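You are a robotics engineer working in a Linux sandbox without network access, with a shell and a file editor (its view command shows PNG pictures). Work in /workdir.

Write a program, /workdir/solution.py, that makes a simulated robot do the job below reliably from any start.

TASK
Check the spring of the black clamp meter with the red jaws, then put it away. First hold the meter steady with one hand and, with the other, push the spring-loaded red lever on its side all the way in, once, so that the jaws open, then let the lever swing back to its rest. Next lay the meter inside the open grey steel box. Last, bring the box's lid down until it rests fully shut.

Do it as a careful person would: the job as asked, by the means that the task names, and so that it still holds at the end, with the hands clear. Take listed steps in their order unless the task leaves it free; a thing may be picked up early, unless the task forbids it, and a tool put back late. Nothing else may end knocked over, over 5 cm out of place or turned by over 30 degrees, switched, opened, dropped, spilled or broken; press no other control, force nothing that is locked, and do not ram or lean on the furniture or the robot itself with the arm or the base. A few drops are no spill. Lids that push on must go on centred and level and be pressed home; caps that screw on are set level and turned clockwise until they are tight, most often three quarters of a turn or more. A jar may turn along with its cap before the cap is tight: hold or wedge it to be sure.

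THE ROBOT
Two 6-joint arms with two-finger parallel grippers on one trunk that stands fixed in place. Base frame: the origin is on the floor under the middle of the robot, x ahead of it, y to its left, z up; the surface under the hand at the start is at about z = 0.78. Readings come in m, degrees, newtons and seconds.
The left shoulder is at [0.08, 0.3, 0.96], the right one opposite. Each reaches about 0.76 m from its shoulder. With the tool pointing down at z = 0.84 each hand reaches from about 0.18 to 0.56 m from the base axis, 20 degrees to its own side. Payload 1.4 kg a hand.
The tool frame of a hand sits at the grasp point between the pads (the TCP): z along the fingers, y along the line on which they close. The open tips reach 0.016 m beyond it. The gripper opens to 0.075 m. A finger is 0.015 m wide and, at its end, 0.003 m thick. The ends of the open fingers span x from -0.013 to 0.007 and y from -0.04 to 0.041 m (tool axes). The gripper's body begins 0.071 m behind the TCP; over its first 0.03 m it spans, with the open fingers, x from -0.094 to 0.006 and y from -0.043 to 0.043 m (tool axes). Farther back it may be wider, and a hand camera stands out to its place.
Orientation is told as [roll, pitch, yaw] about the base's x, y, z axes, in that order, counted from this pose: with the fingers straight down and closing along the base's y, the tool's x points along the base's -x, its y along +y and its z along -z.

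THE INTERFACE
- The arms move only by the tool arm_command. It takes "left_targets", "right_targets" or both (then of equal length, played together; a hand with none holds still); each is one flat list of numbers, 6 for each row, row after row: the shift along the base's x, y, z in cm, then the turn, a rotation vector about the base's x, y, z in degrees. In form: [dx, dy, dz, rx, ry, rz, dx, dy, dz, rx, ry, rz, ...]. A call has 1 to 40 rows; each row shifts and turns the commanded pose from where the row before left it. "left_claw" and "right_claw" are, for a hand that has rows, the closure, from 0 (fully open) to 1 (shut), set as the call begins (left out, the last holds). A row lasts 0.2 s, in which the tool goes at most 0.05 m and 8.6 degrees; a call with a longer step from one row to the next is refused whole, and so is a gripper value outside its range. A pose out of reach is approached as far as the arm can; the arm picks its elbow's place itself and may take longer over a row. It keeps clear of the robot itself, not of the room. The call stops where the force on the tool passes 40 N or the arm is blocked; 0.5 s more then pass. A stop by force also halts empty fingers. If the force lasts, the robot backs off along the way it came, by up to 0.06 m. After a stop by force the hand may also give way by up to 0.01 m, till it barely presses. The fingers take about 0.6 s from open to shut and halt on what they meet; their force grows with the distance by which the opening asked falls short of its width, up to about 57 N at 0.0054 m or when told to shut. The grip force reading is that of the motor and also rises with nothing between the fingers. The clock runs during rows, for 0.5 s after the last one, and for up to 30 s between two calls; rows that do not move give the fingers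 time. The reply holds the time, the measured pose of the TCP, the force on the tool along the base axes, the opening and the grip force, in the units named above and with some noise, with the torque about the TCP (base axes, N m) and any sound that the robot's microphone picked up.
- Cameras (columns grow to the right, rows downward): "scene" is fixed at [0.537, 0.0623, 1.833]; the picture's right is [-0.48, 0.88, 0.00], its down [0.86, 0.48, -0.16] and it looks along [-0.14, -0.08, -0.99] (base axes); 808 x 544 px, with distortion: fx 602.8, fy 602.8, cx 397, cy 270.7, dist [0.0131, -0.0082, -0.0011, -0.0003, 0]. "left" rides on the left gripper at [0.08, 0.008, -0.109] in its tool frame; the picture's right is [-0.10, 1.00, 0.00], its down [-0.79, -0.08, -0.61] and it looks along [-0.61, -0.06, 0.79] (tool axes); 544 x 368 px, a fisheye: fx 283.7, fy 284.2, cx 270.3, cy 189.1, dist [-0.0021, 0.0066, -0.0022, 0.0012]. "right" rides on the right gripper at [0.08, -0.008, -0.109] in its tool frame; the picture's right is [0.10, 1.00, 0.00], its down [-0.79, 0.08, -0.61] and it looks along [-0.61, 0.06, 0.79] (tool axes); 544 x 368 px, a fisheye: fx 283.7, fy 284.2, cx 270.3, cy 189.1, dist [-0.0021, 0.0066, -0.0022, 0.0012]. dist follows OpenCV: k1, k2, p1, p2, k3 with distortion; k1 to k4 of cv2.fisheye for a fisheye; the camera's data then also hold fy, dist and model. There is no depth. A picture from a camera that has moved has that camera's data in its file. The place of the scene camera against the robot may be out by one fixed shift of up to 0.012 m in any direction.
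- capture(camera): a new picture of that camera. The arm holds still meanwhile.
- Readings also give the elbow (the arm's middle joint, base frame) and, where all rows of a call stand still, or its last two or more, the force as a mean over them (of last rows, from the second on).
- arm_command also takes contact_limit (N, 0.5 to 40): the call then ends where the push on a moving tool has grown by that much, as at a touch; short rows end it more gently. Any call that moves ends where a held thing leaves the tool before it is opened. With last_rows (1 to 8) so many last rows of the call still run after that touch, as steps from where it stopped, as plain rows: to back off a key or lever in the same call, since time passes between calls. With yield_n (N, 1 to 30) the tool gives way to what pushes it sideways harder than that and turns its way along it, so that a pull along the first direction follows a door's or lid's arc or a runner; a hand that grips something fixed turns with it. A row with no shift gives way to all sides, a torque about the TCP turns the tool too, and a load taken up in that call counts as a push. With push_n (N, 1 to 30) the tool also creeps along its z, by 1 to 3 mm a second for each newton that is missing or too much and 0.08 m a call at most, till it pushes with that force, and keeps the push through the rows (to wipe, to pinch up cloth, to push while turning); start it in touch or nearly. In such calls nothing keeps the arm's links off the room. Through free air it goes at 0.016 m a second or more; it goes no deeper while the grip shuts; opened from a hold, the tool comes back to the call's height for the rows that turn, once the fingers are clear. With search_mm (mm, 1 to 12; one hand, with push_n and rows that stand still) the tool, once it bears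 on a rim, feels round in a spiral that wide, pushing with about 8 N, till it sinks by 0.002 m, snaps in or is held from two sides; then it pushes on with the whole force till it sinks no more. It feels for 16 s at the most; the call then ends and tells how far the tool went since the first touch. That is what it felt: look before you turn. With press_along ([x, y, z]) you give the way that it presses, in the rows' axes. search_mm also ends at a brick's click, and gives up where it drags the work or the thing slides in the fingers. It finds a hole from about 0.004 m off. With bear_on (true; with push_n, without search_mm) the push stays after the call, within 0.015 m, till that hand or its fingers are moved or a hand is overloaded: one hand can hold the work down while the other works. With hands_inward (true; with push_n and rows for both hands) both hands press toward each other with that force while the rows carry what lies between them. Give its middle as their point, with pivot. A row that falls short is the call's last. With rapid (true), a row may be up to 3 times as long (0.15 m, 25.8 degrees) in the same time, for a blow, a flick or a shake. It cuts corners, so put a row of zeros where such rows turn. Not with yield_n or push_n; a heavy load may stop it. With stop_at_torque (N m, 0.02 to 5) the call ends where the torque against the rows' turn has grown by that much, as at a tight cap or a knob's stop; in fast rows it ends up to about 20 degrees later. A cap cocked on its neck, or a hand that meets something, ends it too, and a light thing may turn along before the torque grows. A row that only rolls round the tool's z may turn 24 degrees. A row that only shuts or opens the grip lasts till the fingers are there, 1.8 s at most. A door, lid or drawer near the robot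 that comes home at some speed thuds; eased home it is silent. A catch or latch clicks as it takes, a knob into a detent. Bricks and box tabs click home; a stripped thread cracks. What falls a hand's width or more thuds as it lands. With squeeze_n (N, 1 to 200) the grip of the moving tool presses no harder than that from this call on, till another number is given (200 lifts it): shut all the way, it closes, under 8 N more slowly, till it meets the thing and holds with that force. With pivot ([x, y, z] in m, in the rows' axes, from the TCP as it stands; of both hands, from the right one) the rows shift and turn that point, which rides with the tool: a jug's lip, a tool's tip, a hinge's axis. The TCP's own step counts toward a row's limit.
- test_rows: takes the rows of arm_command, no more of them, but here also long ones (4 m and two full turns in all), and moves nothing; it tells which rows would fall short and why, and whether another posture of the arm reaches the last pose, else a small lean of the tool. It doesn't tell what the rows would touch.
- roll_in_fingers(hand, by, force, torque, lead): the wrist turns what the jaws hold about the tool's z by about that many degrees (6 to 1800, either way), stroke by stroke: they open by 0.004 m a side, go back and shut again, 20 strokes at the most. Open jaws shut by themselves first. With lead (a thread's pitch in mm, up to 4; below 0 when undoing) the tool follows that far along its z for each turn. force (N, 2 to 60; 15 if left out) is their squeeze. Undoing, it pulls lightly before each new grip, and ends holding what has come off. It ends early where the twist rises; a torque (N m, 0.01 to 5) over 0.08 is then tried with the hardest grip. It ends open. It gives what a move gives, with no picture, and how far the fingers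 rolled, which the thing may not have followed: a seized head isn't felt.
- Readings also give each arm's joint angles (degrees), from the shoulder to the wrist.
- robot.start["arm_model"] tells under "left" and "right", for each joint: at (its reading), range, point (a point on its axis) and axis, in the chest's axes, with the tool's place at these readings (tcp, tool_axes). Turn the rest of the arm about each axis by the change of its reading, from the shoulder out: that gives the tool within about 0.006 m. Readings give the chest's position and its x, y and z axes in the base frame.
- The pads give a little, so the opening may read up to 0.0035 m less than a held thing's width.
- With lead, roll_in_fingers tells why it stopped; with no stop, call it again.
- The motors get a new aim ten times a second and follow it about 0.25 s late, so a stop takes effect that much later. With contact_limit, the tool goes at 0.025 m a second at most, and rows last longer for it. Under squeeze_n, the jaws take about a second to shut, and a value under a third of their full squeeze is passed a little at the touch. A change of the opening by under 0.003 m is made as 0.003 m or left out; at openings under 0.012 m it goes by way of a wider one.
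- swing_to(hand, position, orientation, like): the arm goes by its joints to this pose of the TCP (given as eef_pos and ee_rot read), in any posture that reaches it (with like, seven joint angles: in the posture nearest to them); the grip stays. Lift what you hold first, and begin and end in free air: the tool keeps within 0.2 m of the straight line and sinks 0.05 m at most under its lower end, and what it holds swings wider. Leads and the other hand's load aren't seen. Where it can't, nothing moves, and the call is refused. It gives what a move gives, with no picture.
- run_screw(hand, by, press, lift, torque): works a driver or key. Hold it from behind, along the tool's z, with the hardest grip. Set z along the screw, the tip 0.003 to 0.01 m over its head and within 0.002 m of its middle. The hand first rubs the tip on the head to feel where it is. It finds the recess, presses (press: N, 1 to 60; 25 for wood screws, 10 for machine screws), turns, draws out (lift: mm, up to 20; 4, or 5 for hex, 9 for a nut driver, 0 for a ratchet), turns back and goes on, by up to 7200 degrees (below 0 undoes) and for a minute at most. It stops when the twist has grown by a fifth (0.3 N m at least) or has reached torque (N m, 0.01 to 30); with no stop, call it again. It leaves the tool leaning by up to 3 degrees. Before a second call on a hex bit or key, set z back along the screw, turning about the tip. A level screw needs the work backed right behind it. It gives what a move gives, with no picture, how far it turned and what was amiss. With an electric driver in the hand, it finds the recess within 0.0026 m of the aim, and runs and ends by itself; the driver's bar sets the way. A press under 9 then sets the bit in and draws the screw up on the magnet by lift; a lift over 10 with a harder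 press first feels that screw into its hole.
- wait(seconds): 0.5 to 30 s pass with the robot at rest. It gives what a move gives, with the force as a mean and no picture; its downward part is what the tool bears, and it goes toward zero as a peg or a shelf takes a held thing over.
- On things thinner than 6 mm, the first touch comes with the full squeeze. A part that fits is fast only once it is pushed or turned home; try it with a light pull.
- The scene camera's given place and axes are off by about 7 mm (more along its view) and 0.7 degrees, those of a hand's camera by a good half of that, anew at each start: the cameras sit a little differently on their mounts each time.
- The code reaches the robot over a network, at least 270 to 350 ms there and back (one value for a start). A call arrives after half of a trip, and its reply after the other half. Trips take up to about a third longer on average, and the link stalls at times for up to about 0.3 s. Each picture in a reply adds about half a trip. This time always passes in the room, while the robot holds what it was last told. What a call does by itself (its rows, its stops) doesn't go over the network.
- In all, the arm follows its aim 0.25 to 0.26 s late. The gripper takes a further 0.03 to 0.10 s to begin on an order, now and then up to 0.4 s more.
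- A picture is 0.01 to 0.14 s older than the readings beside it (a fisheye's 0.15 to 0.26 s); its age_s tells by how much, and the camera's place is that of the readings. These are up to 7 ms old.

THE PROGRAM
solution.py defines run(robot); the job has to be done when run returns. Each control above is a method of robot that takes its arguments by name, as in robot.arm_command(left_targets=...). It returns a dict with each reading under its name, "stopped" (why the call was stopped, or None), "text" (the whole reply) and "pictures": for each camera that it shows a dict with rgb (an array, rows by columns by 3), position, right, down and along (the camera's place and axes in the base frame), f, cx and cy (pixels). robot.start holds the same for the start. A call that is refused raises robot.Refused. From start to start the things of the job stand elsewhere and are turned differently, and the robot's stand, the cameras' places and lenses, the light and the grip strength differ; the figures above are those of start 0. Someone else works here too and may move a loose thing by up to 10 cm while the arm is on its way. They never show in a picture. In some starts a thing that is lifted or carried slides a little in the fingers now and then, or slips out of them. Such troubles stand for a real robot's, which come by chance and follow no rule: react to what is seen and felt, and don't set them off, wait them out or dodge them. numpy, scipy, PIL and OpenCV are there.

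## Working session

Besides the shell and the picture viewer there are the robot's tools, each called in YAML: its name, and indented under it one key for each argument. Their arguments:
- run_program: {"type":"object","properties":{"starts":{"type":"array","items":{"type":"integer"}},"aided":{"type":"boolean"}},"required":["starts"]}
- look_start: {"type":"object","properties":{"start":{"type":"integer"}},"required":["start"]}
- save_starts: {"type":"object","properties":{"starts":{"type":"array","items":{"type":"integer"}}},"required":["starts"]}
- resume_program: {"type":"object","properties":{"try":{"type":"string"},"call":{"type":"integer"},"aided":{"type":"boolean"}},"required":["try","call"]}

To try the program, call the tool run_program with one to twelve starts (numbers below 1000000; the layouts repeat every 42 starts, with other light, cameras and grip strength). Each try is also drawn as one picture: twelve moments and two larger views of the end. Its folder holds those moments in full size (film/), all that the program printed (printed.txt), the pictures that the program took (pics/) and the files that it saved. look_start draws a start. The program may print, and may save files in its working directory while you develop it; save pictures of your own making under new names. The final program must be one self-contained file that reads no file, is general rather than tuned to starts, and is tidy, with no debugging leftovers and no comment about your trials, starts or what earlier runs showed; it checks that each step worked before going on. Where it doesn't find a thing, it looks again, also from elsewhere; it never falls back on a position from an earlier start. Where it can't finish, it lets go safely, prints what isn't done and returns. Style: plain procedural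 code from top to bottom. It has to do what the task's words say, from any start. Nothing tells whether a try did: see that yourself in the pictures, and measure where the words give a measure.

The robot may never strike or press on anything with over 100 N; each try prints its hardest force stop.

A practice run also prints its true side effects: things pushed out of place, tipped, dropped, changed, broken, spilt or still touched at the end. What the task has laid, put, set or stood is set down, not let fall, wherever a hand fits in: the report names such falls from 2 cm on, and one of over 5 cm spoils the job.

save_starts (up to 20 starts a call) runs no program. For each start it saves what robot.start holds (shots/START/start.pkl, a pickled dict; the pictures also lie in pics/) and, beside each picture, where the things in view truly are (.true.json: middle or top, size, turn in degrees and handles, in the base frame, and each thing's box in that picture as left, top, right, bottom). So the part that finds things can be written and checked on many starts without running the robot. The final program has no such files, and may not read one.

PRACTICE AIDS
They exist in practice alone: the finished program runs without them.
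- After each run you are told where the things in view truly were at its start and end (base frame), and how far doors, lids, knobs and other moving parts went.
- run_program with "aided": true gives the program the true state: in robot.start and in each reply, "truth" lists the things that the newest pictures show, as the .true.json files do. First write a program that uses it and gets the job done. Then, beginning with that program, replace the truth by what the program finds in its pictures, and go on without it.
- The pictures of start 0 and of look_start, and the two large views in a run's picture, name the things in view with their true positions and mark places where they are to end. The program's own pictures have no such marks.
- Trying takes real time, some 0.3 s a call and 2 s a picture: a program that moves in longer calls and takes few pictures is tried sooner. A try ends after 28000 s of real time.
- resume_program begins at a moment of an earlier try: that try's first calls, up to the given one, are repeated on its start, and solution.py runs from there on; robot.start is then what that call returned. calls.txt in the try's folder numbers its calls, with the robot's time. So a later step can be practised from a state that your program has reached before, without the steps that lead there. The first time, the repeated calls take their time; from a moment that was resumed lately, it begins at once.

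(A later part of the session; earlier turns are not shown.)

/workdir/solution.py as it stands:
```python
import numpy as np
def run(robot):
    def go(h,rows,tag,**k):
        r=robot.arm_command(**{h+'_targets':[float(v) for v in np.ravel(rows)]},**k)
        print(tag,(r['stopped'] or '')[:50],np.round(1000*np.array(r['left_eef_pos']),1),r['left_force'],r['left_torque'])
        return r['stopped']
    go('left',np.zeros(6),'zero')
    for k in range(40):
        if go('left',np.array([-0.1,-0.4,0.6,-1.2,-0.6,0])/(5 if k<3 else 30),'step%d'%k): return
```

```bash
cd /workdir/dev; cat parts/50_clearance* parts/60_meter* parts/65_lid*
```

```text
# ---------------------------------------------------------------- keeping clear
# What the program knows of the bench: the poses of the meter and the box, the lid's angle, the bench's near edge.

world = {"meter": None, "box": None, "lid": LID_OPEN, "lid moved": False, "edge": 0.33}

METER_BALLS = np.array([(x, y, 0, 0.015) for x in np.linspace(-0.0735, 0.0145, 5) for y in (-0.0155, 0.0155)]
                       + [(x, side * y, 0, 0.007) for x, y, _ in JAW[1:] for side in (-1, 1)]
                       + [(*point, LEVER_RADIUS) for point in LEVER[1:]])
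LID_HANDLE = (-0.05, -0.008, 0.078), (0.05, 0.008, 0.099)


def room_blocks():
    """Blocks (pose, low corner, high corner) for the robot's plate and the things along the back of the bench."""
    back = shift(world["edge"], 0, TABLE)
    return [(np.eye(4), (-0.2, -0.42, 0.5), (0.13, 0.42, 0.88)), (back, (0.325, -0.7, 0), (1, -0.1, 0.06)),
            (back, (0.36, 0.28, 0), (1, 0.8, 0.1)), (back, (0.43, -1, 0), (1, 1, 0.25))]


def wall_blocks():
    (x, y, z), inner = BOX_BASE[1], np.subtract(BOX_BASE[1], 0.004)
    return [(world["box"] @ spin(0, 0, turn), low, (x, y, z))
            for turn in (0, 180) for low in ((inner[0], -y, 0), (-x, inner[1], 0))]


def lid_blocks(angle):
    return [(world["box"] @ hinged(BOX, angle), *block) for block in (BOX_LID, LID_HANDLE)]


def open_box_blocks():
    return room_blocks() + wall_blocks() + lid_blocks(world["lid"])


def obstacles(with_meter):
    """All that an arm has to go round."""
    blocks = room_blocks()
    if world["box"] is not None:
        blocks += [(world["box"], *BOX_BASE)] + lid_blocks(world["lid"])
    if with_meter and world["meter"] is not None:
        blocks += [(world["meter"], *METER_BODY), (world["meter"], (-0.015, -0.048, -0.015), (0.087, 0.032, 0.006))]
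    return blocks


def clearance(balls, blocks):
    """The least distance from each set of balls to the blocks."""
    balls = balls.astype(np.float32)
    least = np.full(balls.shape[:-1], 1, np.float32)
    for T, low, high in blocks:
        into = inverse(T @ shift(*np.add(low, high) / 2)).astype(np.float32)
        x, y, z = (abs(balls[..., :3] @ into[k, :3] + into[k, 3]) - np.float32(high[k] - low[k]) / 2 for k in range(3))
        outside = np.sqrt(np.maximum(x, 0) ** 2 + np.maximum(y, 0) ** 2 + np.maximum(z, 0) ** 2)
        least = np.minimum(least, outside + np.minimum(np.maximum(np.maximum(x, y), z), 0))
    return (least - balls[..., 3]).min(-1)


def between(a, b):
    """The least distance between two sets of balls."""
    a, b = a.astype(np.float32), b.astype(np.float32)
    squares = (np.sum(a[..., :3] ** 2, -1)[..., None] + np.sum(b[..., :3] ** 2, -1)[..., None, :]
               - 2 * a[..., :3] @ np.swapaxes(b[..., :3], -1, -2))
    return (np.sqrt(np.maximum(squares, 0)) - a[..., 3:] - b[..., None, :, 3]).min((-1, -2))


def lowest(balls):
    return (balls[..., 2] - balls[..., 3]).min(-1)


def want(value, least, enough):
    """A cost: none from enough on, growing to 1 at least, and infinite short of that."""
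    short = (enough - value) / (enough - least)
    return np.where(short > 1, np.inf, np.maximum(short, 0) ** 2)


def reach_cost(hand, T, tool_balls, blocks, least=0.005, enough=0.05):
    """How badly each pose of the tool suits the arm's joints and the room round it."""
    q = joints_for(hand, T)
    cost = want(np.minimum(joint_room(q + [0, 0, 4, 0, 0, 0]), q[..., 2] - JOINT_LOW[2] + 3), 3, 15)
    good = np.isfinite(cost)
    balls = body_balls(hand, q[good], tool_balls)
    gap = clearance(balls, blocks)
    cost[good] += (2 * want(gap, least, enough) + 4 * want(gap, least, least + 0.008)
                   + want(lowest(balls[..., -14 - len(CAMERA_BALLS):, :]) - TABLE, 0.012, 0.03))
    return cost


def way_out(hand, start, tool_balls, blocks, other_arm):
    """The end of the straight move from start that gains room fastest."""
    ways = unit(vector(*grid(*[np.linspace(-1, 1, 7)] * 2, (0, 0.5, 1, 2))))
    ways = np.vstack([ways * 0.05, ways * 0.1])
    poses = shift(*np.moveaxis(ways[:, None] * np.linspace(0.1, 1, 10)[:, None], -1, 0)) @ start
    q = joints_for(hand, poses)
    balls = body_balls(hand, q, tool_balls)
    gap = np.minimum(clearance(balls, blocks), between(balls[..., ::2, :], other_arm))
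    cost = np.exp(-gap / 0.012) + np.exp((TABLE - lowest(balls)) / 0.02) + 0.02 * np.minimum(joint_room(q) - 2, 0) ** 2
    return poses[cost.sum(1).argmin(), -1]


def vantage(hand, mount, point, like, blocks):
    """A pose, near the joint angles like, from which the hand's camera looks down on the point; or None."""
    q = like + np.random.default_rng(0).normal(0, 1, (20000, 6)) * np.linspace(5, 50, 20000)[:, None]
    T = arm_at(hand, q)[0]
    sight = point - (T @ mount)[:, :3, 3]
    good = ((np.sum(unit(sight) * (T @ mount)[:, :3, 2], 1) > 0.9) & (unit(sight)[:, 2] < -0.55)
            & (abs(np.linalg.norm(sight, axis=1) - 0.33) < 0.1) & (joint_room(q) > 0))
    cost = reach_cost(hand, T[good], hand_balls(OPEN), blocks, 0.035, 0.06) + np.sum((q[good] - like) ** 2, 1) / 900
    return T[good][cost.argmin()] if np.isfinite(cost).any() else None


def route(hand, start, goal, tool_balls, blocks, other_arm, loaded):
    """Poses of the tool on a free way from start to goal, or None. A loaded hand stays low and level if it can."""
    def rate(knots, n):
        s = np.linspace(0, 1, n, endpoint=False)[:, None]
        legs = [knots[:, k, None] * (1 - s) + knots[:, k + 1, None] * s for k in range(4)]
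        poses, arm = arm_at(hand, np.concatenate(legs + [knots[:, 4:]], 1))
        balls = np.concatenate([place_balls(poses, tool_balls), arm], -2)
        height = lowest(balls) - TABLE
        gap = np.min([clearance(balls, blocks), height + 0.012, between(balls[..., ::2, :], other_arm) - 0.005], 0)
        least = np.minimum(0.012, gap[:, [0, -1]].min(1, keepdims=True) - 0.003)
        weight = 1 + 6 * (np.maximum(0.055 - gap, 0) / (0.055 - least)) ** 2 + 100 * (gap < least)
        weight += loaded * (25 * height + 20 * np.sum((poses[..., 2, :3] - goal[2, :3]) ** 2, -1))
        steps = np.linalg.norm(np.diff(place(poses, [NONE, (0.1, 0, -0.1), (-0.1, 0, -0.2)]), axis=1), axis=-1)
        return np.sum(steps.mean(-1) * weight[:, 1:], 1), (gap >= least).all(1), poses

    ends, chance, n = joints_for(hand, np.array([start, goal])), np.random.default_rng(0), 120
    along, turned = np.sort(chance.uniform(-0.15, 1.15, (2, n, 3)), -1).clip(0, 1)[..., None]
    detour = chance.normal(0, 1, (n, 3, 3)) * np.linspace(0, 0.12, n)[:, None, None]
    detour[..., 2] = 1.2 * abs(detour[..., 2])
    vias = arm_at(hand, ends[0] + turned * (ends[1] - ends[0]))[0]
    vias[..., :3, 3] = start[:3, 3] + along * (goal[:3, 3] - start[:3, 3]) + detour
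    vias = joints_for(hand, vias)
    for tries in range(14):
        knots = np.insert(np.tile(ends, (n, 1, 1)), [1, 1, 1], vias.clip(JOINT_LOW + 4, JOINT_HIGH - 4), 1)
        knots = knots[np.argsort(rate(knots, 7)[0])[:10]]
        cost, free, poses = rate(knots, 30)
        if free.any() and tries >= 2:
            return poses[np.where(free, cost, np.inf).argmin()]
        vias = np.tile(knots[np.argsort(cost)[:6], 1:4], (n // 6, 1, 1))
        vias[6:] += chance.normal(0, 1, vias[6:].shape) * chance.uniform(0, 9, (n - 6, 3, 1)) * [0.6, 1, 1, 1, 1, 1]
    return None


# ---------------------------------------------------------------- planning the work on the meter
# Grips and pushes are poses of the tool in the meter's frame. Where a hand cannot do the next step, the meter is
# first carried to a place on the bench where it can.

HELD_GAP, HOLD_FORCE = 0.06, 10
# The lever is looked at as the push passes each of these forces. Once it is nearly in, the next takes it to its stop.
PUSH_FORCES, NEARLY_IN = (8, 11, 14, 17), 20
HOVER, OVER_BENCH, OVER_BOX = 0.06, 0.022, 0.07
PUSH_START, PUSH_HOVER = shift(0.009, -0.028, 0), shift(0.009, -0.055, 0.05)
ROLLS = (0, -6, 6, -12, 12)


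def grip_at(turn, pitch, front):
    """Fingers round the meter's body, their tips just off the bench, behind the lever by as much as front tells."""
    T = spin(0, 0, turn) @ DOWN @ spin(0, pitch, 0)
    balls = place_balls(T, finger_balls(OPEN))
    low = balls[balls[:, 2] < lowest(balls) + 0.022]
    return shift(front - (low[:, 0] + low[:, 3]).max(), 0, -0.0095 - lowest(balls)) @ T


def push_at(turn, lean, pitch):
    """Shut fingers whose straight edge holds the middle of the lever all the way in, and what speaks against them.

    The more they lean, the sooner their tip meets the meter's body under the lever.
    """
    T = spin(lean, 0, 0) @ spin(0, pitch, 0) @ spin(0, 0, turn) @ DOWN
    edge, corner, heel = place(T, [(0.0035, 0, 0.009), (0.007, 0, TIP), (-0.007, 0, TIP)])
    drop = max(corner[2] - heel[2], 0)
    depth = 0.009 - 0.00012 * lean - drop / 2
    cost = ((lean - 6) / 12) ** 2 + (pitch / 50) ** 2 + (drop / 0.005) ** 2
    return shift(0.0002 * lean - 0.005 - edge[0], -0.037 - edge[1], -depth - corner[2]) @ T, cost


GRIPS, GRIP_COSTS = map(np.array, zip(*[
    (grip_at(turn, pitch, front), (pitch / 40) ** 2 + cost)
    for turn, pitches, fronts in ((180, (-30, -15, 0, 15, 30), ((-0.032, 0), (-0.048, 0.3), (-0.064, 2))),
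                                  (0, (-30, -15, 0, 15), ((-0.032, 0.3), (-0.048, 2))))
    for pitch in pitches for front, cost in fronts]))
PUSHES, PUSH_COSTS = map(np.array, zip(*[
    push_at(turn, lean, pitch)
    for turn in range(-165, 0, 30) for lean in (6, 14, 22, 30) for pitch in (-15, 0, 15, 30)]))
# Ways that have gone wrong, each as (where the thing lay, what kind of way, hand, number); they count as dearer.
mishaps = []


def worry(thing, kind, count):
    """The added cost of each way of this kind (last index) with each hand (first index) where the thing lies now."""
    cost = np.zeros((2, count))
    for at, what, hand, number in mishaps:
        if what == kind and near(at, world[thing], 0.015, 10):
            cost[HANDS.index(hand), number] += 1.5
    return cost


def leaning(grip, roll):
    """The grip with the hand leaning to one side."""
    T = shift(*grip[:3, 3]) @ spin(roll, 0, 0) @ shift(*-grip[:3, 3]) @ grip
    upright, leant = lowest(place_balls(np.array([grip, T]), finger_balls(OPEN)))
    return shift(0, 0, upright - leant - 0.0002 * abs(roll)) @ T


def grip_costs(places, roll=0, up=HOVER, enough=0.05):
    """The cost of each grip (last index) with each hand (first index) on the meter at each of its places."""
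    T = places[:, None] @ np.array([leaning(grip, roll) for grip in GRIPS])
    costs = [[reach_cost(hand, shift(0, 0, z) @ T, hand_balls(OPEN), open_box_blocks(), enough=enough)
              for z in (0, up)] for hand in HANDS]
    return np.max(costs, 1) + GRIP_COSTS + (roll / 7) ** 2


def check_costs(places, grips):
    """The cost of holding the meter and pushing its lever, by place, holding hand, grip and push."""
    gaps = between(place_balls(GRIPS, hand_balls(HELD_GAP))[:, None], place_balls(PUSHES, hand_balls(0)))
    pair = 2 * want(gaps, 0.01, 0.03) + PUSH_COSTS
    usable, blocks = np.isfinite(pair).any(0), obstacles(False)
    total = np.full((len(places), 2) + pair.shape, np.inf)
    for k, (holder, pusher) in enumerate(OTHER.items()):
        held = np.isfinite(grips[k]).any(1)
        push = np.full((len(places), len(PUSHES)), np.inf)
        push[np.ix_(held, usable)] = np.max(
            [reach_cost(pusher, places[held, None] @ stage @ PUSHES[usable], hand_balls(gap), blocks)
             for stage, gap in ((np.eye(4), 0), (PUSH_START, 0), (PUSH_HOVER, OPEN))], 0)
        i, p = np.nonzero(np.isfinite(push))
        T = places[i] @ PUSHES[p]
        aim = joints_for(pusher, T) + strain(pusher, T, PUSH_FORCES[1] * places[i, :3, 1], T[:, :3, 3])
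        push[i, p] += want(joint_room(aim + [0, 0, 8, 0, 0, 0]), 0, 6)
        holding = body_balls(holder, joints_for(holder, places[i, None] @ GRIPS), PALM_BALLS[::3])
        arms = between(holding, body_balls(pusher, aim, PALM_BALLS[::3])[:, None])
        total[i, k, :, p] = grips[k, i] + pair[:, p].T + push[i, p, None] + 3 * want(arms, 0.015, 0.05)
    return total


def bench_places():
    """Places for the meter on the free bench, and what speaks against each."""
    x, y, yaw = grid(world["edge"] + np.arange(0.04, 0.23, 0.02), np.arange(-0.3, 0.31, 0.025), range(0, 360, 15))
    places = shift(x, y, METER_Z) @ spin(0, 0, yaw)
    balls = place_balls(places, METER_BALLS)
    cost = (want(clearance(balls, obstacles(False)), 0.025, 0.06)
            + want(balls[:, :10, 0].min(1) - world["edge"], 0.02, 0.045))
    return places[np.isfinite(cost)], cost[np.isfinite(cost)]


def box_places():
    """Places for the meter in the box, and the cost of each grip with each hand there."""
    x, y, yaw, turn, roll = grid(np.arange(-0.03, 0.031, 0.015), np.arange(-0.03, 0.031, 0.015),
                                 np.arange(-30, 31, 10), (0, 180), (-16, -8, 0, 8, 16))
    places = (world["box"] @ shift(x, y, 0.019 + 0.022 * np.sin(np.radians(abs(roll))))
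              @ spin(0, 0, yaw + turn) @ spin(roll, 0, 0))
    cost = 2 * want(clearance(place_balls(places, METER_BALLS), wall_blocks()), 0.008, 0.025) + (roll / 10) ** 2
    places, cost = places[np.isfinite(cost)], cost[np.isfinite(cost)]
    return places, grip_costs(places, up=OVER_BOX, enough=0.03) + cost[:, None]


def carry_costs(grips, ends):
    """The cost from each place on, if the meter is carried away from it and set down at one of the ends."""
    return 1.5 + (grips + ends.min(1, keepdims=True)).min((0, 2))


def by_stages(grips, wary, onward):
    """The cost from each place on, if the meter may first be carried to other places on the bench."""
    for _ in range(2):
        onward = np.minimum(onward, carry_costs(grips, grips + (wary + onward)[:, None]))
    return onward


def next_step(checked):
    """The next thing to do with the meter, or None.

    It is either ("check", holding hand, grip's number, push's number) or ("carry", hand, grip's number, roll, place).
    """
    places, wary = bench_places()
    places, wary = np.concatenate([world["meter"][None], places]), np.r_[np.inf, wary]
    grips, shunned = grip_costs(places), worry("meter", "grip", len(GRIPS))
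    inside, ends = box_places()
    onward = by_stages(grips, wary, carry_costs(grips, ends))
    if not checked:
        check = check_costs(places, grips)
        check[0] += shunned[..., None] + worry("meter", "push", len(PUSHES))[:, None]
        stay = 2 * check.min((1, 2, 3)) + np.minimum(onward, 20)
        onward = by_stages(grips, wary, stay)
        if np.isfinite(stay[0]) and stay[0] <= onward[0] + 1:
            k, g, p = np.unravel_index(check[0].argmin(), check[0].shape)
            return "check", HANDS[k], g, p
        inside, ends = inside[:0], ends[:, :0]
    far = 0.5 * np.linalg.norm(places[:, :2, 3] - places[0, :2, 3], axis=1)
    takes = np.array([grip_costs(places[:1], roll) for roll in ROLLS]) + shunned[:, None]
    total = takes.min(0) + np.concatenate([ends, grips + (wary + onward + far)[:, None]], 1)
    if np.isinf(total.min()):
        return None
    k, i, g = np.unravel_index(total.argmin(), total.shape)
    return "carry", HANDS[k], g, ROLLS[takes[:, k, 0, g].argmin()], np.concatenate([inside, places])[i]


# ---------------------------------------------------------------- planning the way of the lid
# The open fingers go round the lid's edge: one tips it forward, the other takes its weight and lets it down.

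LID_ANGLES = (96, 88, 79, 70, 60, 50, 40, 30, 21, 12)
LID_ENTRY, LID_EXIT = 0.06, 0.05
# Places on the lid's lower edge, in the shut box's frame: z points into the lid and y up.
LID_EDGES = ([shift(x, -0.083, 0.054) @ spin(0, 0, 180) @ spin(90, 0, 0) for x in (-0.085, 0, 0.085)]
             + [shift(0.124 * side, y, 0.054) @ spin(0, 0, -90 * side) @ spin(90, 0, 0)
                for side in (-1, 1) for y in (-0.05, -0.02)])


def lid_holds(edge, flip):
    """Poses of the tool, in the shut box's frame, in which the lid rests on one finger, and the cost of each.

    The second cost counts while the other finger has to push the lid.
    """
    dip, skew, twist, depth = grid(range(-24, 49, 12), range(-60, 61, 15), (-24, -12, 0, 12, 24), (0.028, 0.04, 0.054))
    T = (edge @ spin(dip, 0, 0) @ spin(0, skew, 0) @ spin(0, 0, twist + 90 - 90 * flip)
         @ shift(0.003, flip * OPEN / 2, depth - TIP))
    fingers, lid = finger_balls(OPEN), [(np.eye(4), *block) for block in (BOX_LID, LID_HANDLE)]
    lower = fingers[:, 1] * flip < 0
    for _ in range(2):
        T = shift(0, 0, clearance(place_balls(T, fingers[lower]), lid)) @ T
    tips = place(T, [(0, -flip * OPEN / 2, TIP), (0, flip * OPEN / 2, TIP)])
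    radius = np.linalg.norm((tips - BOX["hinge"][0])[..., 1:], axis=-1)
    overlap = np.minimum(BOX["hinge"][0][1] - BOX_LID[0][1] - radius, BOX_LID[1][0] - abs(tips[..., 0]))
    cost = (2 * want(overlap[:, 0], 0.013, 0.025)
            + 2 * want(clearance(place_balls(T, fingers[~lower]), lid), 0.006, 0.02)
            + 2 * want(clearance(place_balls(T, np.vstack([PALM_BALLS, CAMERA_BALLS])), lid), 0.012, 0.03)
            + (twist / 50) ** 2)
    good = np.isfinite(cost)
    return T[good], cost[good], 2 * want(overlap[good, 1], 0.013, 0.028)


def lid_way(hand, edge, holds, cost, pushing):
    """The cost of the best way of this hand through these holds, and its poses from entry to exit."""
    box, room = world["box"], room_blocks() + [(world["box"], *BOX_BASE)]
    total, stages, best = np.zeros(1), [], (np.inf, None)
    for angle in LID_ANGLES:
        lid = box @ hinged(BOX, angle)
        T, here = lid @ holds, cost + (pushing if 55 < angle < 90 else 0)
        if stages:
            cosine = (T[:, :3, :3].reshape(-1, 9) @ stages[-1][0][:, :3, :3].reshape(-1, 9).T - 1) / 2
            ways = total + np.where(cosine > np.cos(np.radians(21)), 8 * (1 - cosine), np.inf)
            before, here = ways.argmin(1), here + ways.min(1)
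        else:
            before = np.zeros(len(T), int)
            entry = T @ shift(0, 0, np.linspace(0, -LID_ENTRY, 3))[:, None]
            here = here + 2 * reach_cost(hand, entry, hand_balls(OPEN), lid_blocks(LID_OPEN), 0.009, 0.024).max(0)
        go = np.flatnonzero(np.isfinite(here))
        here[go] += reach_cost(hand, T[go], hand_balls(OPEN), room, 0.005, 0.015)
        go = np.flatnonzero(np.isfinite(here))
        behind = body_balls(hand, joints_for(hand, T[go]), CAMERA_BALLS)
        here[go] += want(clearance(behind, lid_blocks(angle) + lid_blocks(min(angle + 15, LID_OPEN))), 0.012, 0.04)
        go = np.flatnonzero(np.isfinite(here))
        if not len(go):
            break
        total = here[go]
        stages.append((T[go], before[go]))
        if angle < 55:
            exits = shift(*-LID_EXIT * (lid @ edge)[:3, 2]) @ T[go]
            ends = total + reach_cost(hand, exits, hand_balls(OPEN), room, 0.005, 0.015) + 0.8 * angle
            if ends.min() < best[0]:
                k = ends.argmin()
                way = [exits[k]]
                for poses, earlier in reversed(stages):
                    way, k = [poses[k]] + way, earlier[k]
                best = ends.min(), [way[0] @ shift(0, 0, -LID_ENTRY)] + way
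    return best


def plan_lid():
    """The hand that lets the lid down, the number of its way and the tool's poses in the box's frame; or None."""
    plans, ways = [], [(edge, flip) for edge in LID_EDGES for flip in (-1, 1)]
    shunned = worry("box", "lid", len(ways))
    for number, (edge, flip) in enumerate(ways):
        holds = lid_holds(edge, flip)
        for k, hand in enumerate(HANDS):
            cost, way = lid_way(hand, edge, *holds)
            plans.append((cost + 3 * shunned[k, number], hand, number, way))
    _, hand, number, way = min(plans, key=lambda plan: plan[0])
    return None if way is None else (hand, number, inverse(world["box"]) @ np.array(way))
```

```bash
cd /workdir/dev; cat debug.py build.py ed.py; cat parts/40_vision*
```

```text
# ================= development only
import pickle,warnings,time,traceback
warnings.simplefilter('ignore')
np.set_printoptions(precision=1,suppress=True,linewidth=200)
LOG=[];OUT=open('trace.txt','w')
def say(*a): print(*a,file=OUT,flush=True)
def _err(A,B): return np.round(np.r_[(A[:3,3]-B[:3,3])*1000,spin_of(A@inverse(B))],1)
TRUTH={}
def _truth(r):
    for t in r.get('truth',[]):
        if t['name']=='clamp meter': TRUTH['meter']=shift(*t['centre'])@spin(0,0,t['yaw']);TRUTH['tilt']=t.get('tilt')
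        if t['name']=='cash box' and 'centre' in t: TRUTH['box']=shift(*t['centre'][:2],TABLE)@spin(0,0,t['yaw']);TRUTH['btilt']=t.get('tilt')
        if t['name']=='cash box lid': TRUTH['lid']=t['now']
        if t['name']=='clamp meter jaw lever': TRUTH['lever']=t['now']
def _p(T): return '(%d %d %d y%d)'%(*np.round(1000*T[:3,3]),round(yaw_of(T)))
class Spy:
    def __init__(s,robot): s.r=robot;s.start=robot.start;s.Refused=robot.Refused;s.n=0;_truth(robot.start)
    def __getattr__(s,name):
        def f(**kw):
            state={'world':pickle.dumps(world),'hands':pickle.dumps(hands),'done':dict(done),'shift':dict(offsets),'reading':link['reading']}
            r=getattr(s.r,name)(**kw);s.n+=1;_truth(r)
            keep=dict(r,pictures={c:dict(p,rgb=cv2.imencode('.png',p['rgb'])[1]) for c,p in r.get('pictures',{}).items()})
            state['reading']={k:v for k,v in state['reading'].items() if k!='pictures'}
            LOG.append({'n':s.n,'name':name,'kw':kw,'reply':keep,'truth':dict(TRUTH),**state})
            extra=[l for l in r['text'].split('\n') if l and not any(l.startswith(k) for k in ('t:','left_','right_','chest','left joints','right joints','pic','['))]
            if name=='capture':
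                say(s.n,'cap',kw['camera'],*(('lever',TRUTH.get('lever'),'lid',TRUTH.get('lid'),'M',_p(TRUTH['meter']),TRUTH['tilt'],'B',_p(TRUTH['box']),TRUTH['btilt']) if 'meter' in TRUTH and 'box' in TRUTH else ()))
            else:
                h='left' if 'left_targets' in kw else 'right'
                say(s.n,'t%.0f'%r['t'],h[0],len(kw.get(h+'_targets',[]))//6,r['stopped'] or '',np.array(r[h+'_eef_pos'])*1000,'F',np.array(r[h+'_force']),'gap %.1f'%(1000*r[h+'_finger_gap']),' '.join(extra)[:150])
            return r
        return f
_adopt=adopt
def adopt(hand,offset,twist):
    _adopt(hand,offset,twist)
    say('  adopt',hand,'offset',1000*offset,'twist',twist,'mount %.2f'%hands[hand]['mount_match'])
_locate=locate
def locate(view,model,*a,**k):
    f=_locate(view,model,*a,**k)
    if LOG: LOG[-1].setdefault('fits',[]).append(('meter' if model is METER else 'box' if model is BOX or model is BOX_CLOSE else 'fingers',view['camera'],f))
    return f
_best_of=best_of
def _wrap(name,after):
    inner=globals()[name]
    def f(*a,**k):
        n=len(LOG)
        try: r=inner(*a,**k)
        except Setback as e:
            say('  !!',name,e);raise
        finally:
            for e in LOG[n:] if name in('spot','survey','check_load','lever_angle','lid_angle') else []:
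                for kind in('meter','box'):
                    F=[x[2] for x in e.get('fits',[]) if x[0]==kind]
                    if F:
                        b=_best_of(F);say('  fit',e['n'],kind,'%.2f/%d a%.1f mv%d n%d'%(b['match'],b['points'],b['angle'],b['moving'],len(F)))
        if after: after(r,*a)
        return r
    globals()[name]=f
def _step(r,*a):
    if r is None: return say('== NONE')
    m='== check %s g%d p%d'%r[1:] if r[0]=='check' else '== carry %s g%d roll%d to %s%s'%(*r[1:4],_p(r[4]),' BOX' if in_box(r[4]) else '')
    say(m,'from',_p(world['meter']))
_wrap('spot',None);_wrap('survey',lambda r,*a:say('  survey missing',r,'edge %.3f'%world['edge'],*[_p(world[k]) for k in('meter','box') if world[k] is not None]))
_wrap('check_load',lambda r,h:say('  load',_err(inverse(hands[h]['load']),np.eye(4))[:3],'tilt %.1f'%tilt_of(tool(h)@hands[h]['load'])))
_wrap('lever_angle',lambda r,h:say('  angle %.1f'%r,'true',TRUTH.get('lever'),'pusher at',(inverse(world['meter'])@tool(OTHER[h]))[:3,3]*1000))
_wrap('lid_angle',lambda r,h:say('  lidangle %.1f'%r,'true',TRUTH.get('lid')));_wrap('next_step',_step);_wrap('next_move',None);_wrap('stand_back',None)
_wrap('plan_lid',lambda r:say('== lid',r and (r[0],r[1],len(r[2]))))
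_run=run
def run(robot):
    try: _run(Spy(robot))
    finally: pickle.dump(LOG,open('log.pkl','wb'))
"""build.py [RUN:CALL] [extra files]: RUN:CALL embeds the program's state as it was before the next call"""
import glob,sys,pickle,base64
src=''.join(open(f).read() for f in sorted(glob.glob('/workdir/dev/parts/*.py')))
for f in sys.argv[1:]:
    if ':' in f:
        run,n=f.split(':');L=pickle.load(open(glob.glob(f'/workdir/runs/{run}*')[0]+'/log.pkl','rb'))
        e=[e for e in L if e['n']==int(n)+1][0]
        b=base64.b64encode(pickle.dumps((pickle.loads(e['world']),pickle.loads(e['hands']),e['shift'],e.get('done',{}),e['reading'] and {k:v for k,v in e['reading'].items() if k not in('pictures','truth','arm_model')}))).decode()
        src+=f'\nimport pickle,base64\ndef restore_state(robot):\n    w,h,s,d,r=pickle.loads(base64.b64decode({b!r}));world.update(w);done.update(d)\n    for k in h: hands[k].update(h[k])\n    link.update(robot=robot,reading=r);offsets.update(s)\n'
    else: src+='\n'+open('/workdir/dev/'+f).read()
open('/workdir/solution.py','w').write(src.rstrip()+'\n')
compile(src,'solution.py','exec')
def sub(f,a,b,n=1):
    p='/workdir/dev/'+(f if not f[0].isdigit() else 'parts/'+f)
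    s=open(p).read(); assert s.count(a)>=1,(f,a); open(p,'w').write(s.replace(a,b) if n==0 else s.replace(a,b,n))
def between_(f,a,b,new):
    p='/workdir/dev/'+(f if not f[0].isdigit() else 'parts/'+f)
    s=open(p).read(); i=s.index(a); j=len(s) if b is None else s.index(b,i); open(p,'w').write(s[:i]+new+s[j:])
# ---------------------------------------------------------------- vision

FAR = 5.0


def make_view(picture, camera, robot_balls):
    """A picture with its camera's pose, its colour maps and, for each pixel, how far off the robot shows in it."""
    view = dict(picture, camera=camera)
    rgb = cv2.GaussianBlur(picture["rgb"].astype(np.float32), (0, 0), 0.7)
    light = rgb.mean(2)
    reach = np.full(light.shape, FAR, np.float32)
    balls = place_balls(inverse(camera), robot_balls)
    balls = balls[balls[:, 2] > 0.02, None]
    across, turn = unit(np.cross(balls[..., :3], (0.6, 0.8, 0))), np.linspace(0, 2 * np.pi, 13)[:-1, None]
    rings = np.cos(turn) * across + np.sin(turn) * np.cross(unit(balls[..., :3]), across)
    rings, distances = project(view, balls[..., :3] + balls[..., 3:] * rings), np.linalg.norm(balls[:, 0, :3], axis=1)
    for k in np.argsort(-distances):
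        cv2.fillConvexPoly(reach, np.round(rings[k]).astype(np.int32), float(distances[k]))
    reach[:2], reach[-2:], reach[:, :2], reach[:, -2:] = 0, 0, 0, 0
    r, g, b = np.moveaxis(np.log(cv2.GaussianBlur(rgb, (0, 0), 0.6) + 6), 2, 0)
    warm, hue = r - b, r + b - 2 * g
    wood = (reach == FAR) & (light > 60) & (light < 235) & (warm > 0.14) & (warm < 0.65) & (abs(hue + 0.14) < 0.16)
    level, warmth, tint = 130.0, 0.38, -0.13
    if wood.mean() > 0.02:
        level, warmth, tint = np.percentile(light[wood], 65), np.percentile(warm[wood], 60), np.median(hue[wood])
    off_steel = np.hypot(warm - warmth + 0.32, 0.5 * (hue - tint - 0.11))
    view["reach"], view["wood"] = reach, wood.astype(np.float32)
    view["maps"] = np.stack([np.clip((r - g - (warmth + tint) / 2 - 0.1) / 0.7, 0, 1),
                             np.clip(light / level, 0, 1.5),
                             np.clip(1.6 - 1.6 * light / level, 0, 1.6),
                             np.clip(1.15 - off_steel / 0.25, 0, 1)], -1).astype(np.float32)
    return view


def project(view, points):
    """Pixels of points in the camera's frame."""
    k, (x, y, z) = view["dist"], np.moveaxis(points, -1, 0)
    if view["model"] == "fisheye":
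        r = np.hypot(x, y) + 1e-12
        t = np.arctan2(r, z)
        t2 = np.minimum(t * t, 2.5)
        s = t * (1 + t2 * (k[0] + t2 * (k[1] + t2 * (k[2] + t2 * k[3])))) / r
        u, v = x * s, y * s
    else:
        x, y = x / np.maximum(z, 0.01), y / np.maximum(z, 0.01)
        r2 = np.minimum(x * x + y * y, 2.0)
        s = 1 + r2 * (k[0] + r2 * (k[1] + r2 * k[4]))
        u = x * s + 2 * k[2] * x * y + k[3] * (r2 + 2 * x * x)
        v = y * s + k[2] * (r2 + 2 * y * y) + 2 * k[3] * x * y
    return np.stack([u * view["f"] + view["cx"], v * view["fy"] + view["cy"]], -1)


def sample(image, pixels):
    return cv2.remap(image, pixels.astype(np.float32), None, cv2.INTER_LINEAR)


def shows(view, pixels, distance=FAR - 1):
    """Whether the pixels are in the picture and clear of the robot up to that distance."""
    return cv2.remap(view["reach"], pixels.astype(np.float32), None, cv2.INTER_NEAREST) > distance


def crosses(origin, rays, low, high):
    """Where rays from the origin enter a block, in lengths of each ray; infinite where they miss it."""
    rays = np.where(abs(rays) < 1e-9, 1e-9, rays)
    a, b = (np.array(low) - origin) / rays, (np.array(high) - origin) / rays
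    enter, leave = np.minimum(a, b).max(-1), np.maximum(a, b).min(-1)
    return np.where((enter < leave) & (leave > 0), enter, np.inf)


def outline(view, model, T, angle):
    """The model's visible edges: points in its frame, which move, colours, normals in the picture, free distance.

    A dark or grey edge does not show against the robot either.
    """
    edges = np.vstack([model["edges"]] * 2)
    sign = np.repeat([1, -1], len(model["edges"]))[:, None]
    moves, colour, seen = edges[:, 14] > 0, edges[:, 13].astype(int), inverse(view["camera"]) @ T
    eyes = inverse(seen)[:3, 3], inverse(seen @ hinged(model, angle))[:3, 3]
    across = np.cross(edges[:, 3:6], unit(edges[:, :3] - np.where(moves[:, None], eyes[1], eyes[0])))
    outward = sign * unit(across)
    points = edges[:, :3] + edges[:, 12:13] * outward
    keep = (np.sum(outward * edges[:, 6:9], 1) >= 0) & (np.sum(outward * edges[:, 9:12], 1) >= 0)
    keep &= np.linalg.norm(across, axis=1) > 0.3
    beside = posed(model, points + 0.0015 * outward, moves, angle)
    for low, high, block_moves in model["blocks"]:
        local = place(hinged(model, -angle * block_moves), beside) - eyes[block_moves]
        entry = crosses(eyes[block_moves], local, np.add(low, 0.001), np.subtract(high, 0.001))
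        keep &= np.where(colour == STEEL, np.isinf(entry) | (moves == block_moves), entry > 1)
    inside, ahead = (place(seen, posed(model, p, moves, angle)) for p in (points, points + 0.001 * edges[:, 3:6]))
    pixels = project(view, inside)
    normals = unit(project(view, ahead) - pixels)[:, ::-1] * [1, -1]
    normals *= np.sign(np.sum(normals * (project(view, place(seen, beside)) - pixels), 1))[:, None]
    distance = np.where(colour < DARK, np.linalg.norm(inside, axis=1), FAR - 1)
    keep &= (inside[:, 2] > 0.02) & shows(view, pixels[None], distance)[0]
    return points[keep], moves[keep], colour[keep], normals[keep], distance[keep]


def posed(model, points, moves, angle):
    return np.where(moves[:, None], place(hinged(model, angle), points), points)


def contrast(step):
    """The step in each colour map from inside an edge to outside it, and the same for an edge of any colour."""
    return np.concatenate([step, np.maximum(step[..., [STEEL]], 1.3 * abs(step[..., [BRIGHT]]))], -1)


def find_edges(view, pixels, normals, colour, distance, span):
    """How far along its normal each edge lies in the picture, and how clear it is (0 to 1)."""
    steps = np.arange(-span - 2, span + 2.1, 0.5)
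    across = pixels[:, None] + steps[:, None] * normals[:, None]
    sideways = normals[:, None, ::-1] * [1, -1]
    values = sum(sample(view["maps"], across + k * sideways) for k in (-1.2, 0, 1.2)) / 3
    free, steps, rows = shows(view, across, distance[:, None]), steps[3:-3], np.arange(len(pixels))
    drop = contrast(values[:, :-6] - values[:, 6:])[rows, :, colour] * (free[:, :-6] & free[:, 6:])
    peak = (drop[:, 1:-1] >= drop[:, :-2]) & (drop[:, 1:-1] > drop[:, 2:])
    best = 1 + np.argmax(peak * drop[:, 1:-1] * np.exp(-0.5 * (steps[1:-1] / span) ** 2), 1)
    before, top, after = (drop[rows, best + k] for k in (-1, 0, 1))
    exact = np.clip((before - after) / np.minimum(2 * (before - 2 * top + after), -1e-6), -1, 1)
    return steps[best] + 0.5 * exact, np.clip((top - 0.08) / 0.22, 0, 1) * peak[rows, best - 1]


def moved(guess, x):
    """The guess's pose and hinge angle, changed by seven numbers that count in its spreads."""
    x = np.moveaxis(x * guess["spread"], -1, 0)
    change = guess["pivot"] @ shift(*x[:3]) @ spin(*x[3:6]) @ inverse(guess["pivot"])
    return change @ guess["pose"], guess["angle"] + x[6]


def fit(view, model, guess, x, spans):
    """Moves the model until its outline lies on the picture's edges, searching ever nearer to it."""
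    def pixels_at(x):
        T, angle = moved(guess, x)
        return project(view, place(inverse(view["camera"]) @ T, posed(model, points, moves, angle)))

    match, moves = np.zeros(0), np.zeros(0, bool)
    for span in spans:
        points, moves, colour, normals, distance = outline(view, model, *moved(guess, x))
        if len(points) < 12:
            match = np.zeros(len(points))
            break
        pixels = pixels_at(x)
        offset, clear = find_edges(view, pixels, normals, colour, distance, span)
        J = np.stack([np.sum((pixels_at(x + 0.01 * e) - pixels) * normals, 1) / 0.01 for e in np.eye(7)], 1)
        step, noise = np.zeros(7), 1.5 + span / 2
        for scale in (1, 0.6, 0.4, 0.3, 0.3):
            weight = clear / (1 + ((offset - J @ step) / (scale * span)) ** 2) ** 2 / noise ** 2
            step = np.linalg.solve(J.T @ (weight[:, None] * J) + np.eye(7), J.T @ (weight * offset) - x)
        x, match = x + step, clear * (abs(offset - J @ step) < 1.5)
    T, angle = moved(guess, x)
    return {"pose": T, "angle": angle, "points": len(match), "match": match.sum() / max(len(match), 1),
            "moving": match[moves].sum(), "score": match.sum() - 0.3 * len(match) - x @ x}


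def locate(view, model, T, angle, spread, pivot=None, span=10):
    """The best fit of the model near the pose T and the hinge angle.

    spread tells how far they may be out: x, y, z and three turns in the pivot's frame, and the hinge angle.
    """
    guess = {"pose": T, "angle": angle, "spread": np.array(spread), "pivot": T if pivot is None else pivot}
    trials = np.random.default_rng(0).normal(0, 1.2, (3000, 7)) * [1, 1, 1, 1, 1, 1, 0]
    trials[0] = 0
    points, moves, colour, normals, distance = outline(view, model, T, angle)
    best = []
    if len(points) >= 12:
        seen = inverse(view["camera"]) @ moved(guess, trials)[0]
        pixels = project(view, place(seen, posed(model, points, moves, angle)))
        maps, each = cv2.GaussianBlur(view["maps"], (0, 0), span / 3), np.arange(len(points))
        step = contrast(sample(maps, pixels - span / 2 * normals) - sample(maps, pixels + span / 2 * normals))
        best = np.argsort(-np.sum(np.clip(step[:, each, colour], -0.1, 0.4) * shows(view, pixels, distance), 1))[:3]
    spans = [s for s in (12, 8, 5, 3, 2, 2) if s <= span]
    return max((fit(view, model, guess, trials[k], spans) for k in [0, *best]), key=lambda found: found["score"])


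def top_view(view, T, half, cell):
    """The colour maps laid on the x-y plane of T, and where that plane can be seen."""
    x, y = np.meshgrid(*(cell * np.arange(-round(h / cell), round(h / cell) + 1) for h in half))
    points = place(inverse(view["camera"]) @ T, vector(x, y, 0))
    pixels = project(view, points)
    return sample(view["maps"], pixels), shows(view, pixels) & (points[..., 2] > 0.02), x, y


def bench_edge(view):
    """How far ahead of the robot the wooden top begins."""
    x, y = np.meshgrid(np.arange(0.18, 0.54, 0.004), np.arange(-0.6, 0.6, 0.004))
    pixels = project(view, place(inverse(view["camera"]), vector(x, y, TABLE)))
    seen = shows(view, pixels)
    share = np.sum(sample(view["wood"] * view["maps"][..., BRIGHT], pixels) * seen, 0) / np.maximum(seen.sum(0), 1)
    return x[0, 7 + np.argmax(np.convolve(share, np.repeat([1, -1], 7), "valid"))]


def best_matches(maps, patterns, x, y, T):
    """The poses on the plane of T at which the patterns, each given with its yaw, score highest; no two alike."""
    hits, poses = [], []
    for yaw, pattern in patterns:
        score = sum(cv2.filter2D(m.astype(np.float32), -1, p.astype(np.float32), borderType=cv2.BORDER_CONSTANT)
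                    for m, p in zip(maps, pattern))
        for _ in range(2):
            at = np.unravel_index(np.argmax(score), score.shape)
            hits.append((score[at], x[at], y[at], yaw))
            score[np.hypot(x - x[at], y - y[at]) < 0.06] = -np.inf
    for _, u, v, yaw in sorted(hits, reverse=True):
        found = T @ shift(u, v, 0) @ spin(0, 0, yaw)
        if len(poses) < 6 and not any(near(found, other, 0.04, 25) for other in poses):
            poses.append(found)
    return poses


def meter_pattern(yaw, cell):
    """What the meter looks like from above: weights for the red map and for the dark one."""
    x, y = np.meshgrid(*[cell * np.arange(-round(0.105 / cell), round(0.105 / cell) + 1)] * 2)
    p = place(spin(0, 0, -yaw), vector(x, y, 0))[..., :2]
    body, dial = (np.max(np.maximum(np.array(low[:2]) - p, p - high[:2]), -1) for low, high in (METER_BODY, METER_DIAL))
    rods = METER["edges"][METER["edges"][:, 13] == RED, :2]
    rod = np.linalg.norm(p[..., None, :] - rods, axis=-1).min(-1)
    around = (np.minimum(body, rod - 0.005) < 0.014) & (body > 0.004) & (rod > 0.009)
    red, black, white = (rod < 0.0055) & (body > 0), (body < 0) & (dial > 0.002), dial < -0.002
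    return (1.5 * red / red.sum() - around / around.sum() - black / black.sum(),
            black / black.sum() - 0.5 * white / white.sum() - 0.5 * around / around.sum())


def search_meter(view, T, half, yaws):
    """Looks for the meter on the plane of T, within half a window's width and length of it."""
    cell = 0.003
    maps, seen, x, y = top_view(view, T @ shift(0, 0, 0.008), np.add(half, 0.09), cell)
    dark = np.clip(2.5 * maps[..., DARK] - 1.9, 0, 1)
    patterns = ((yaw, meter_pattern(yaw, cell)) for yaw in yaws)
    return best_matches([maps[..., RED] * seen, (dark - 0.4) * seen], patterns, x, y, T)


def box_pattern(view, T, yaw, angle, cell):
    """The box's silhouette on the plane of T, as the camera would see it there, with a rim round it."""
    n = round(0.3 / cell)
    eye, shape = (inverse(T) @ view["camera"])[:3, 3], np.zeros((2 * n + 1, 2 * n + 1), np.uint8)
    for low, high, moves in BOX["blocks"]:
        at = shift(0, 0, TABLE - T[2, 3]) @ spin(0, 0, yaw) @ hinged(BOX, angle * moves)
        rays = place(at, vector(*grid(*zip(np.maximum(low, (-1, -1, 0.045)), high)))) - eye
        flat = eye[:2] - rays[:, :2] * eye[2] / rays[:, 2:]
        cv2.fillConvexPoly(shape, cv2.convexHull(np.round(flat / cell + n).astype(np.int32)), 1)
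    rim = cv2.dilate(shape, np.ones((7, 7), np.uint8)) - shape
    return [(shape - 1.0 * rim) * cell ** 2 / 0.042]


def search_box(view, T, half, angle):
    cell = 0.005
    T = levelled(T, TABLE + 0.05)
    maps, seen, x, y = top_view(view, T, np.add(half, 0.22), cell)
    steel = maps[..., STEEL] * np.clip(5 * maps[..., BRIGHT] - 1.25, 0, 1) * (maps[..., BRIGHT] < 1.45)
    dim = maps[..., STEEL] * (maps[..., BRIGHT] < 0.45)
    patterns = ((yaw, box_pattern(view, T, yaw, angle, cell)) for yaw in range(0, 360, 5))
    found = best_matches([np.maximum(2 * steel - 1, 0.8 * dim - 1) * seen], patterns, x, y, T)
    return [levelled(T, TABLE) for T in found]
```

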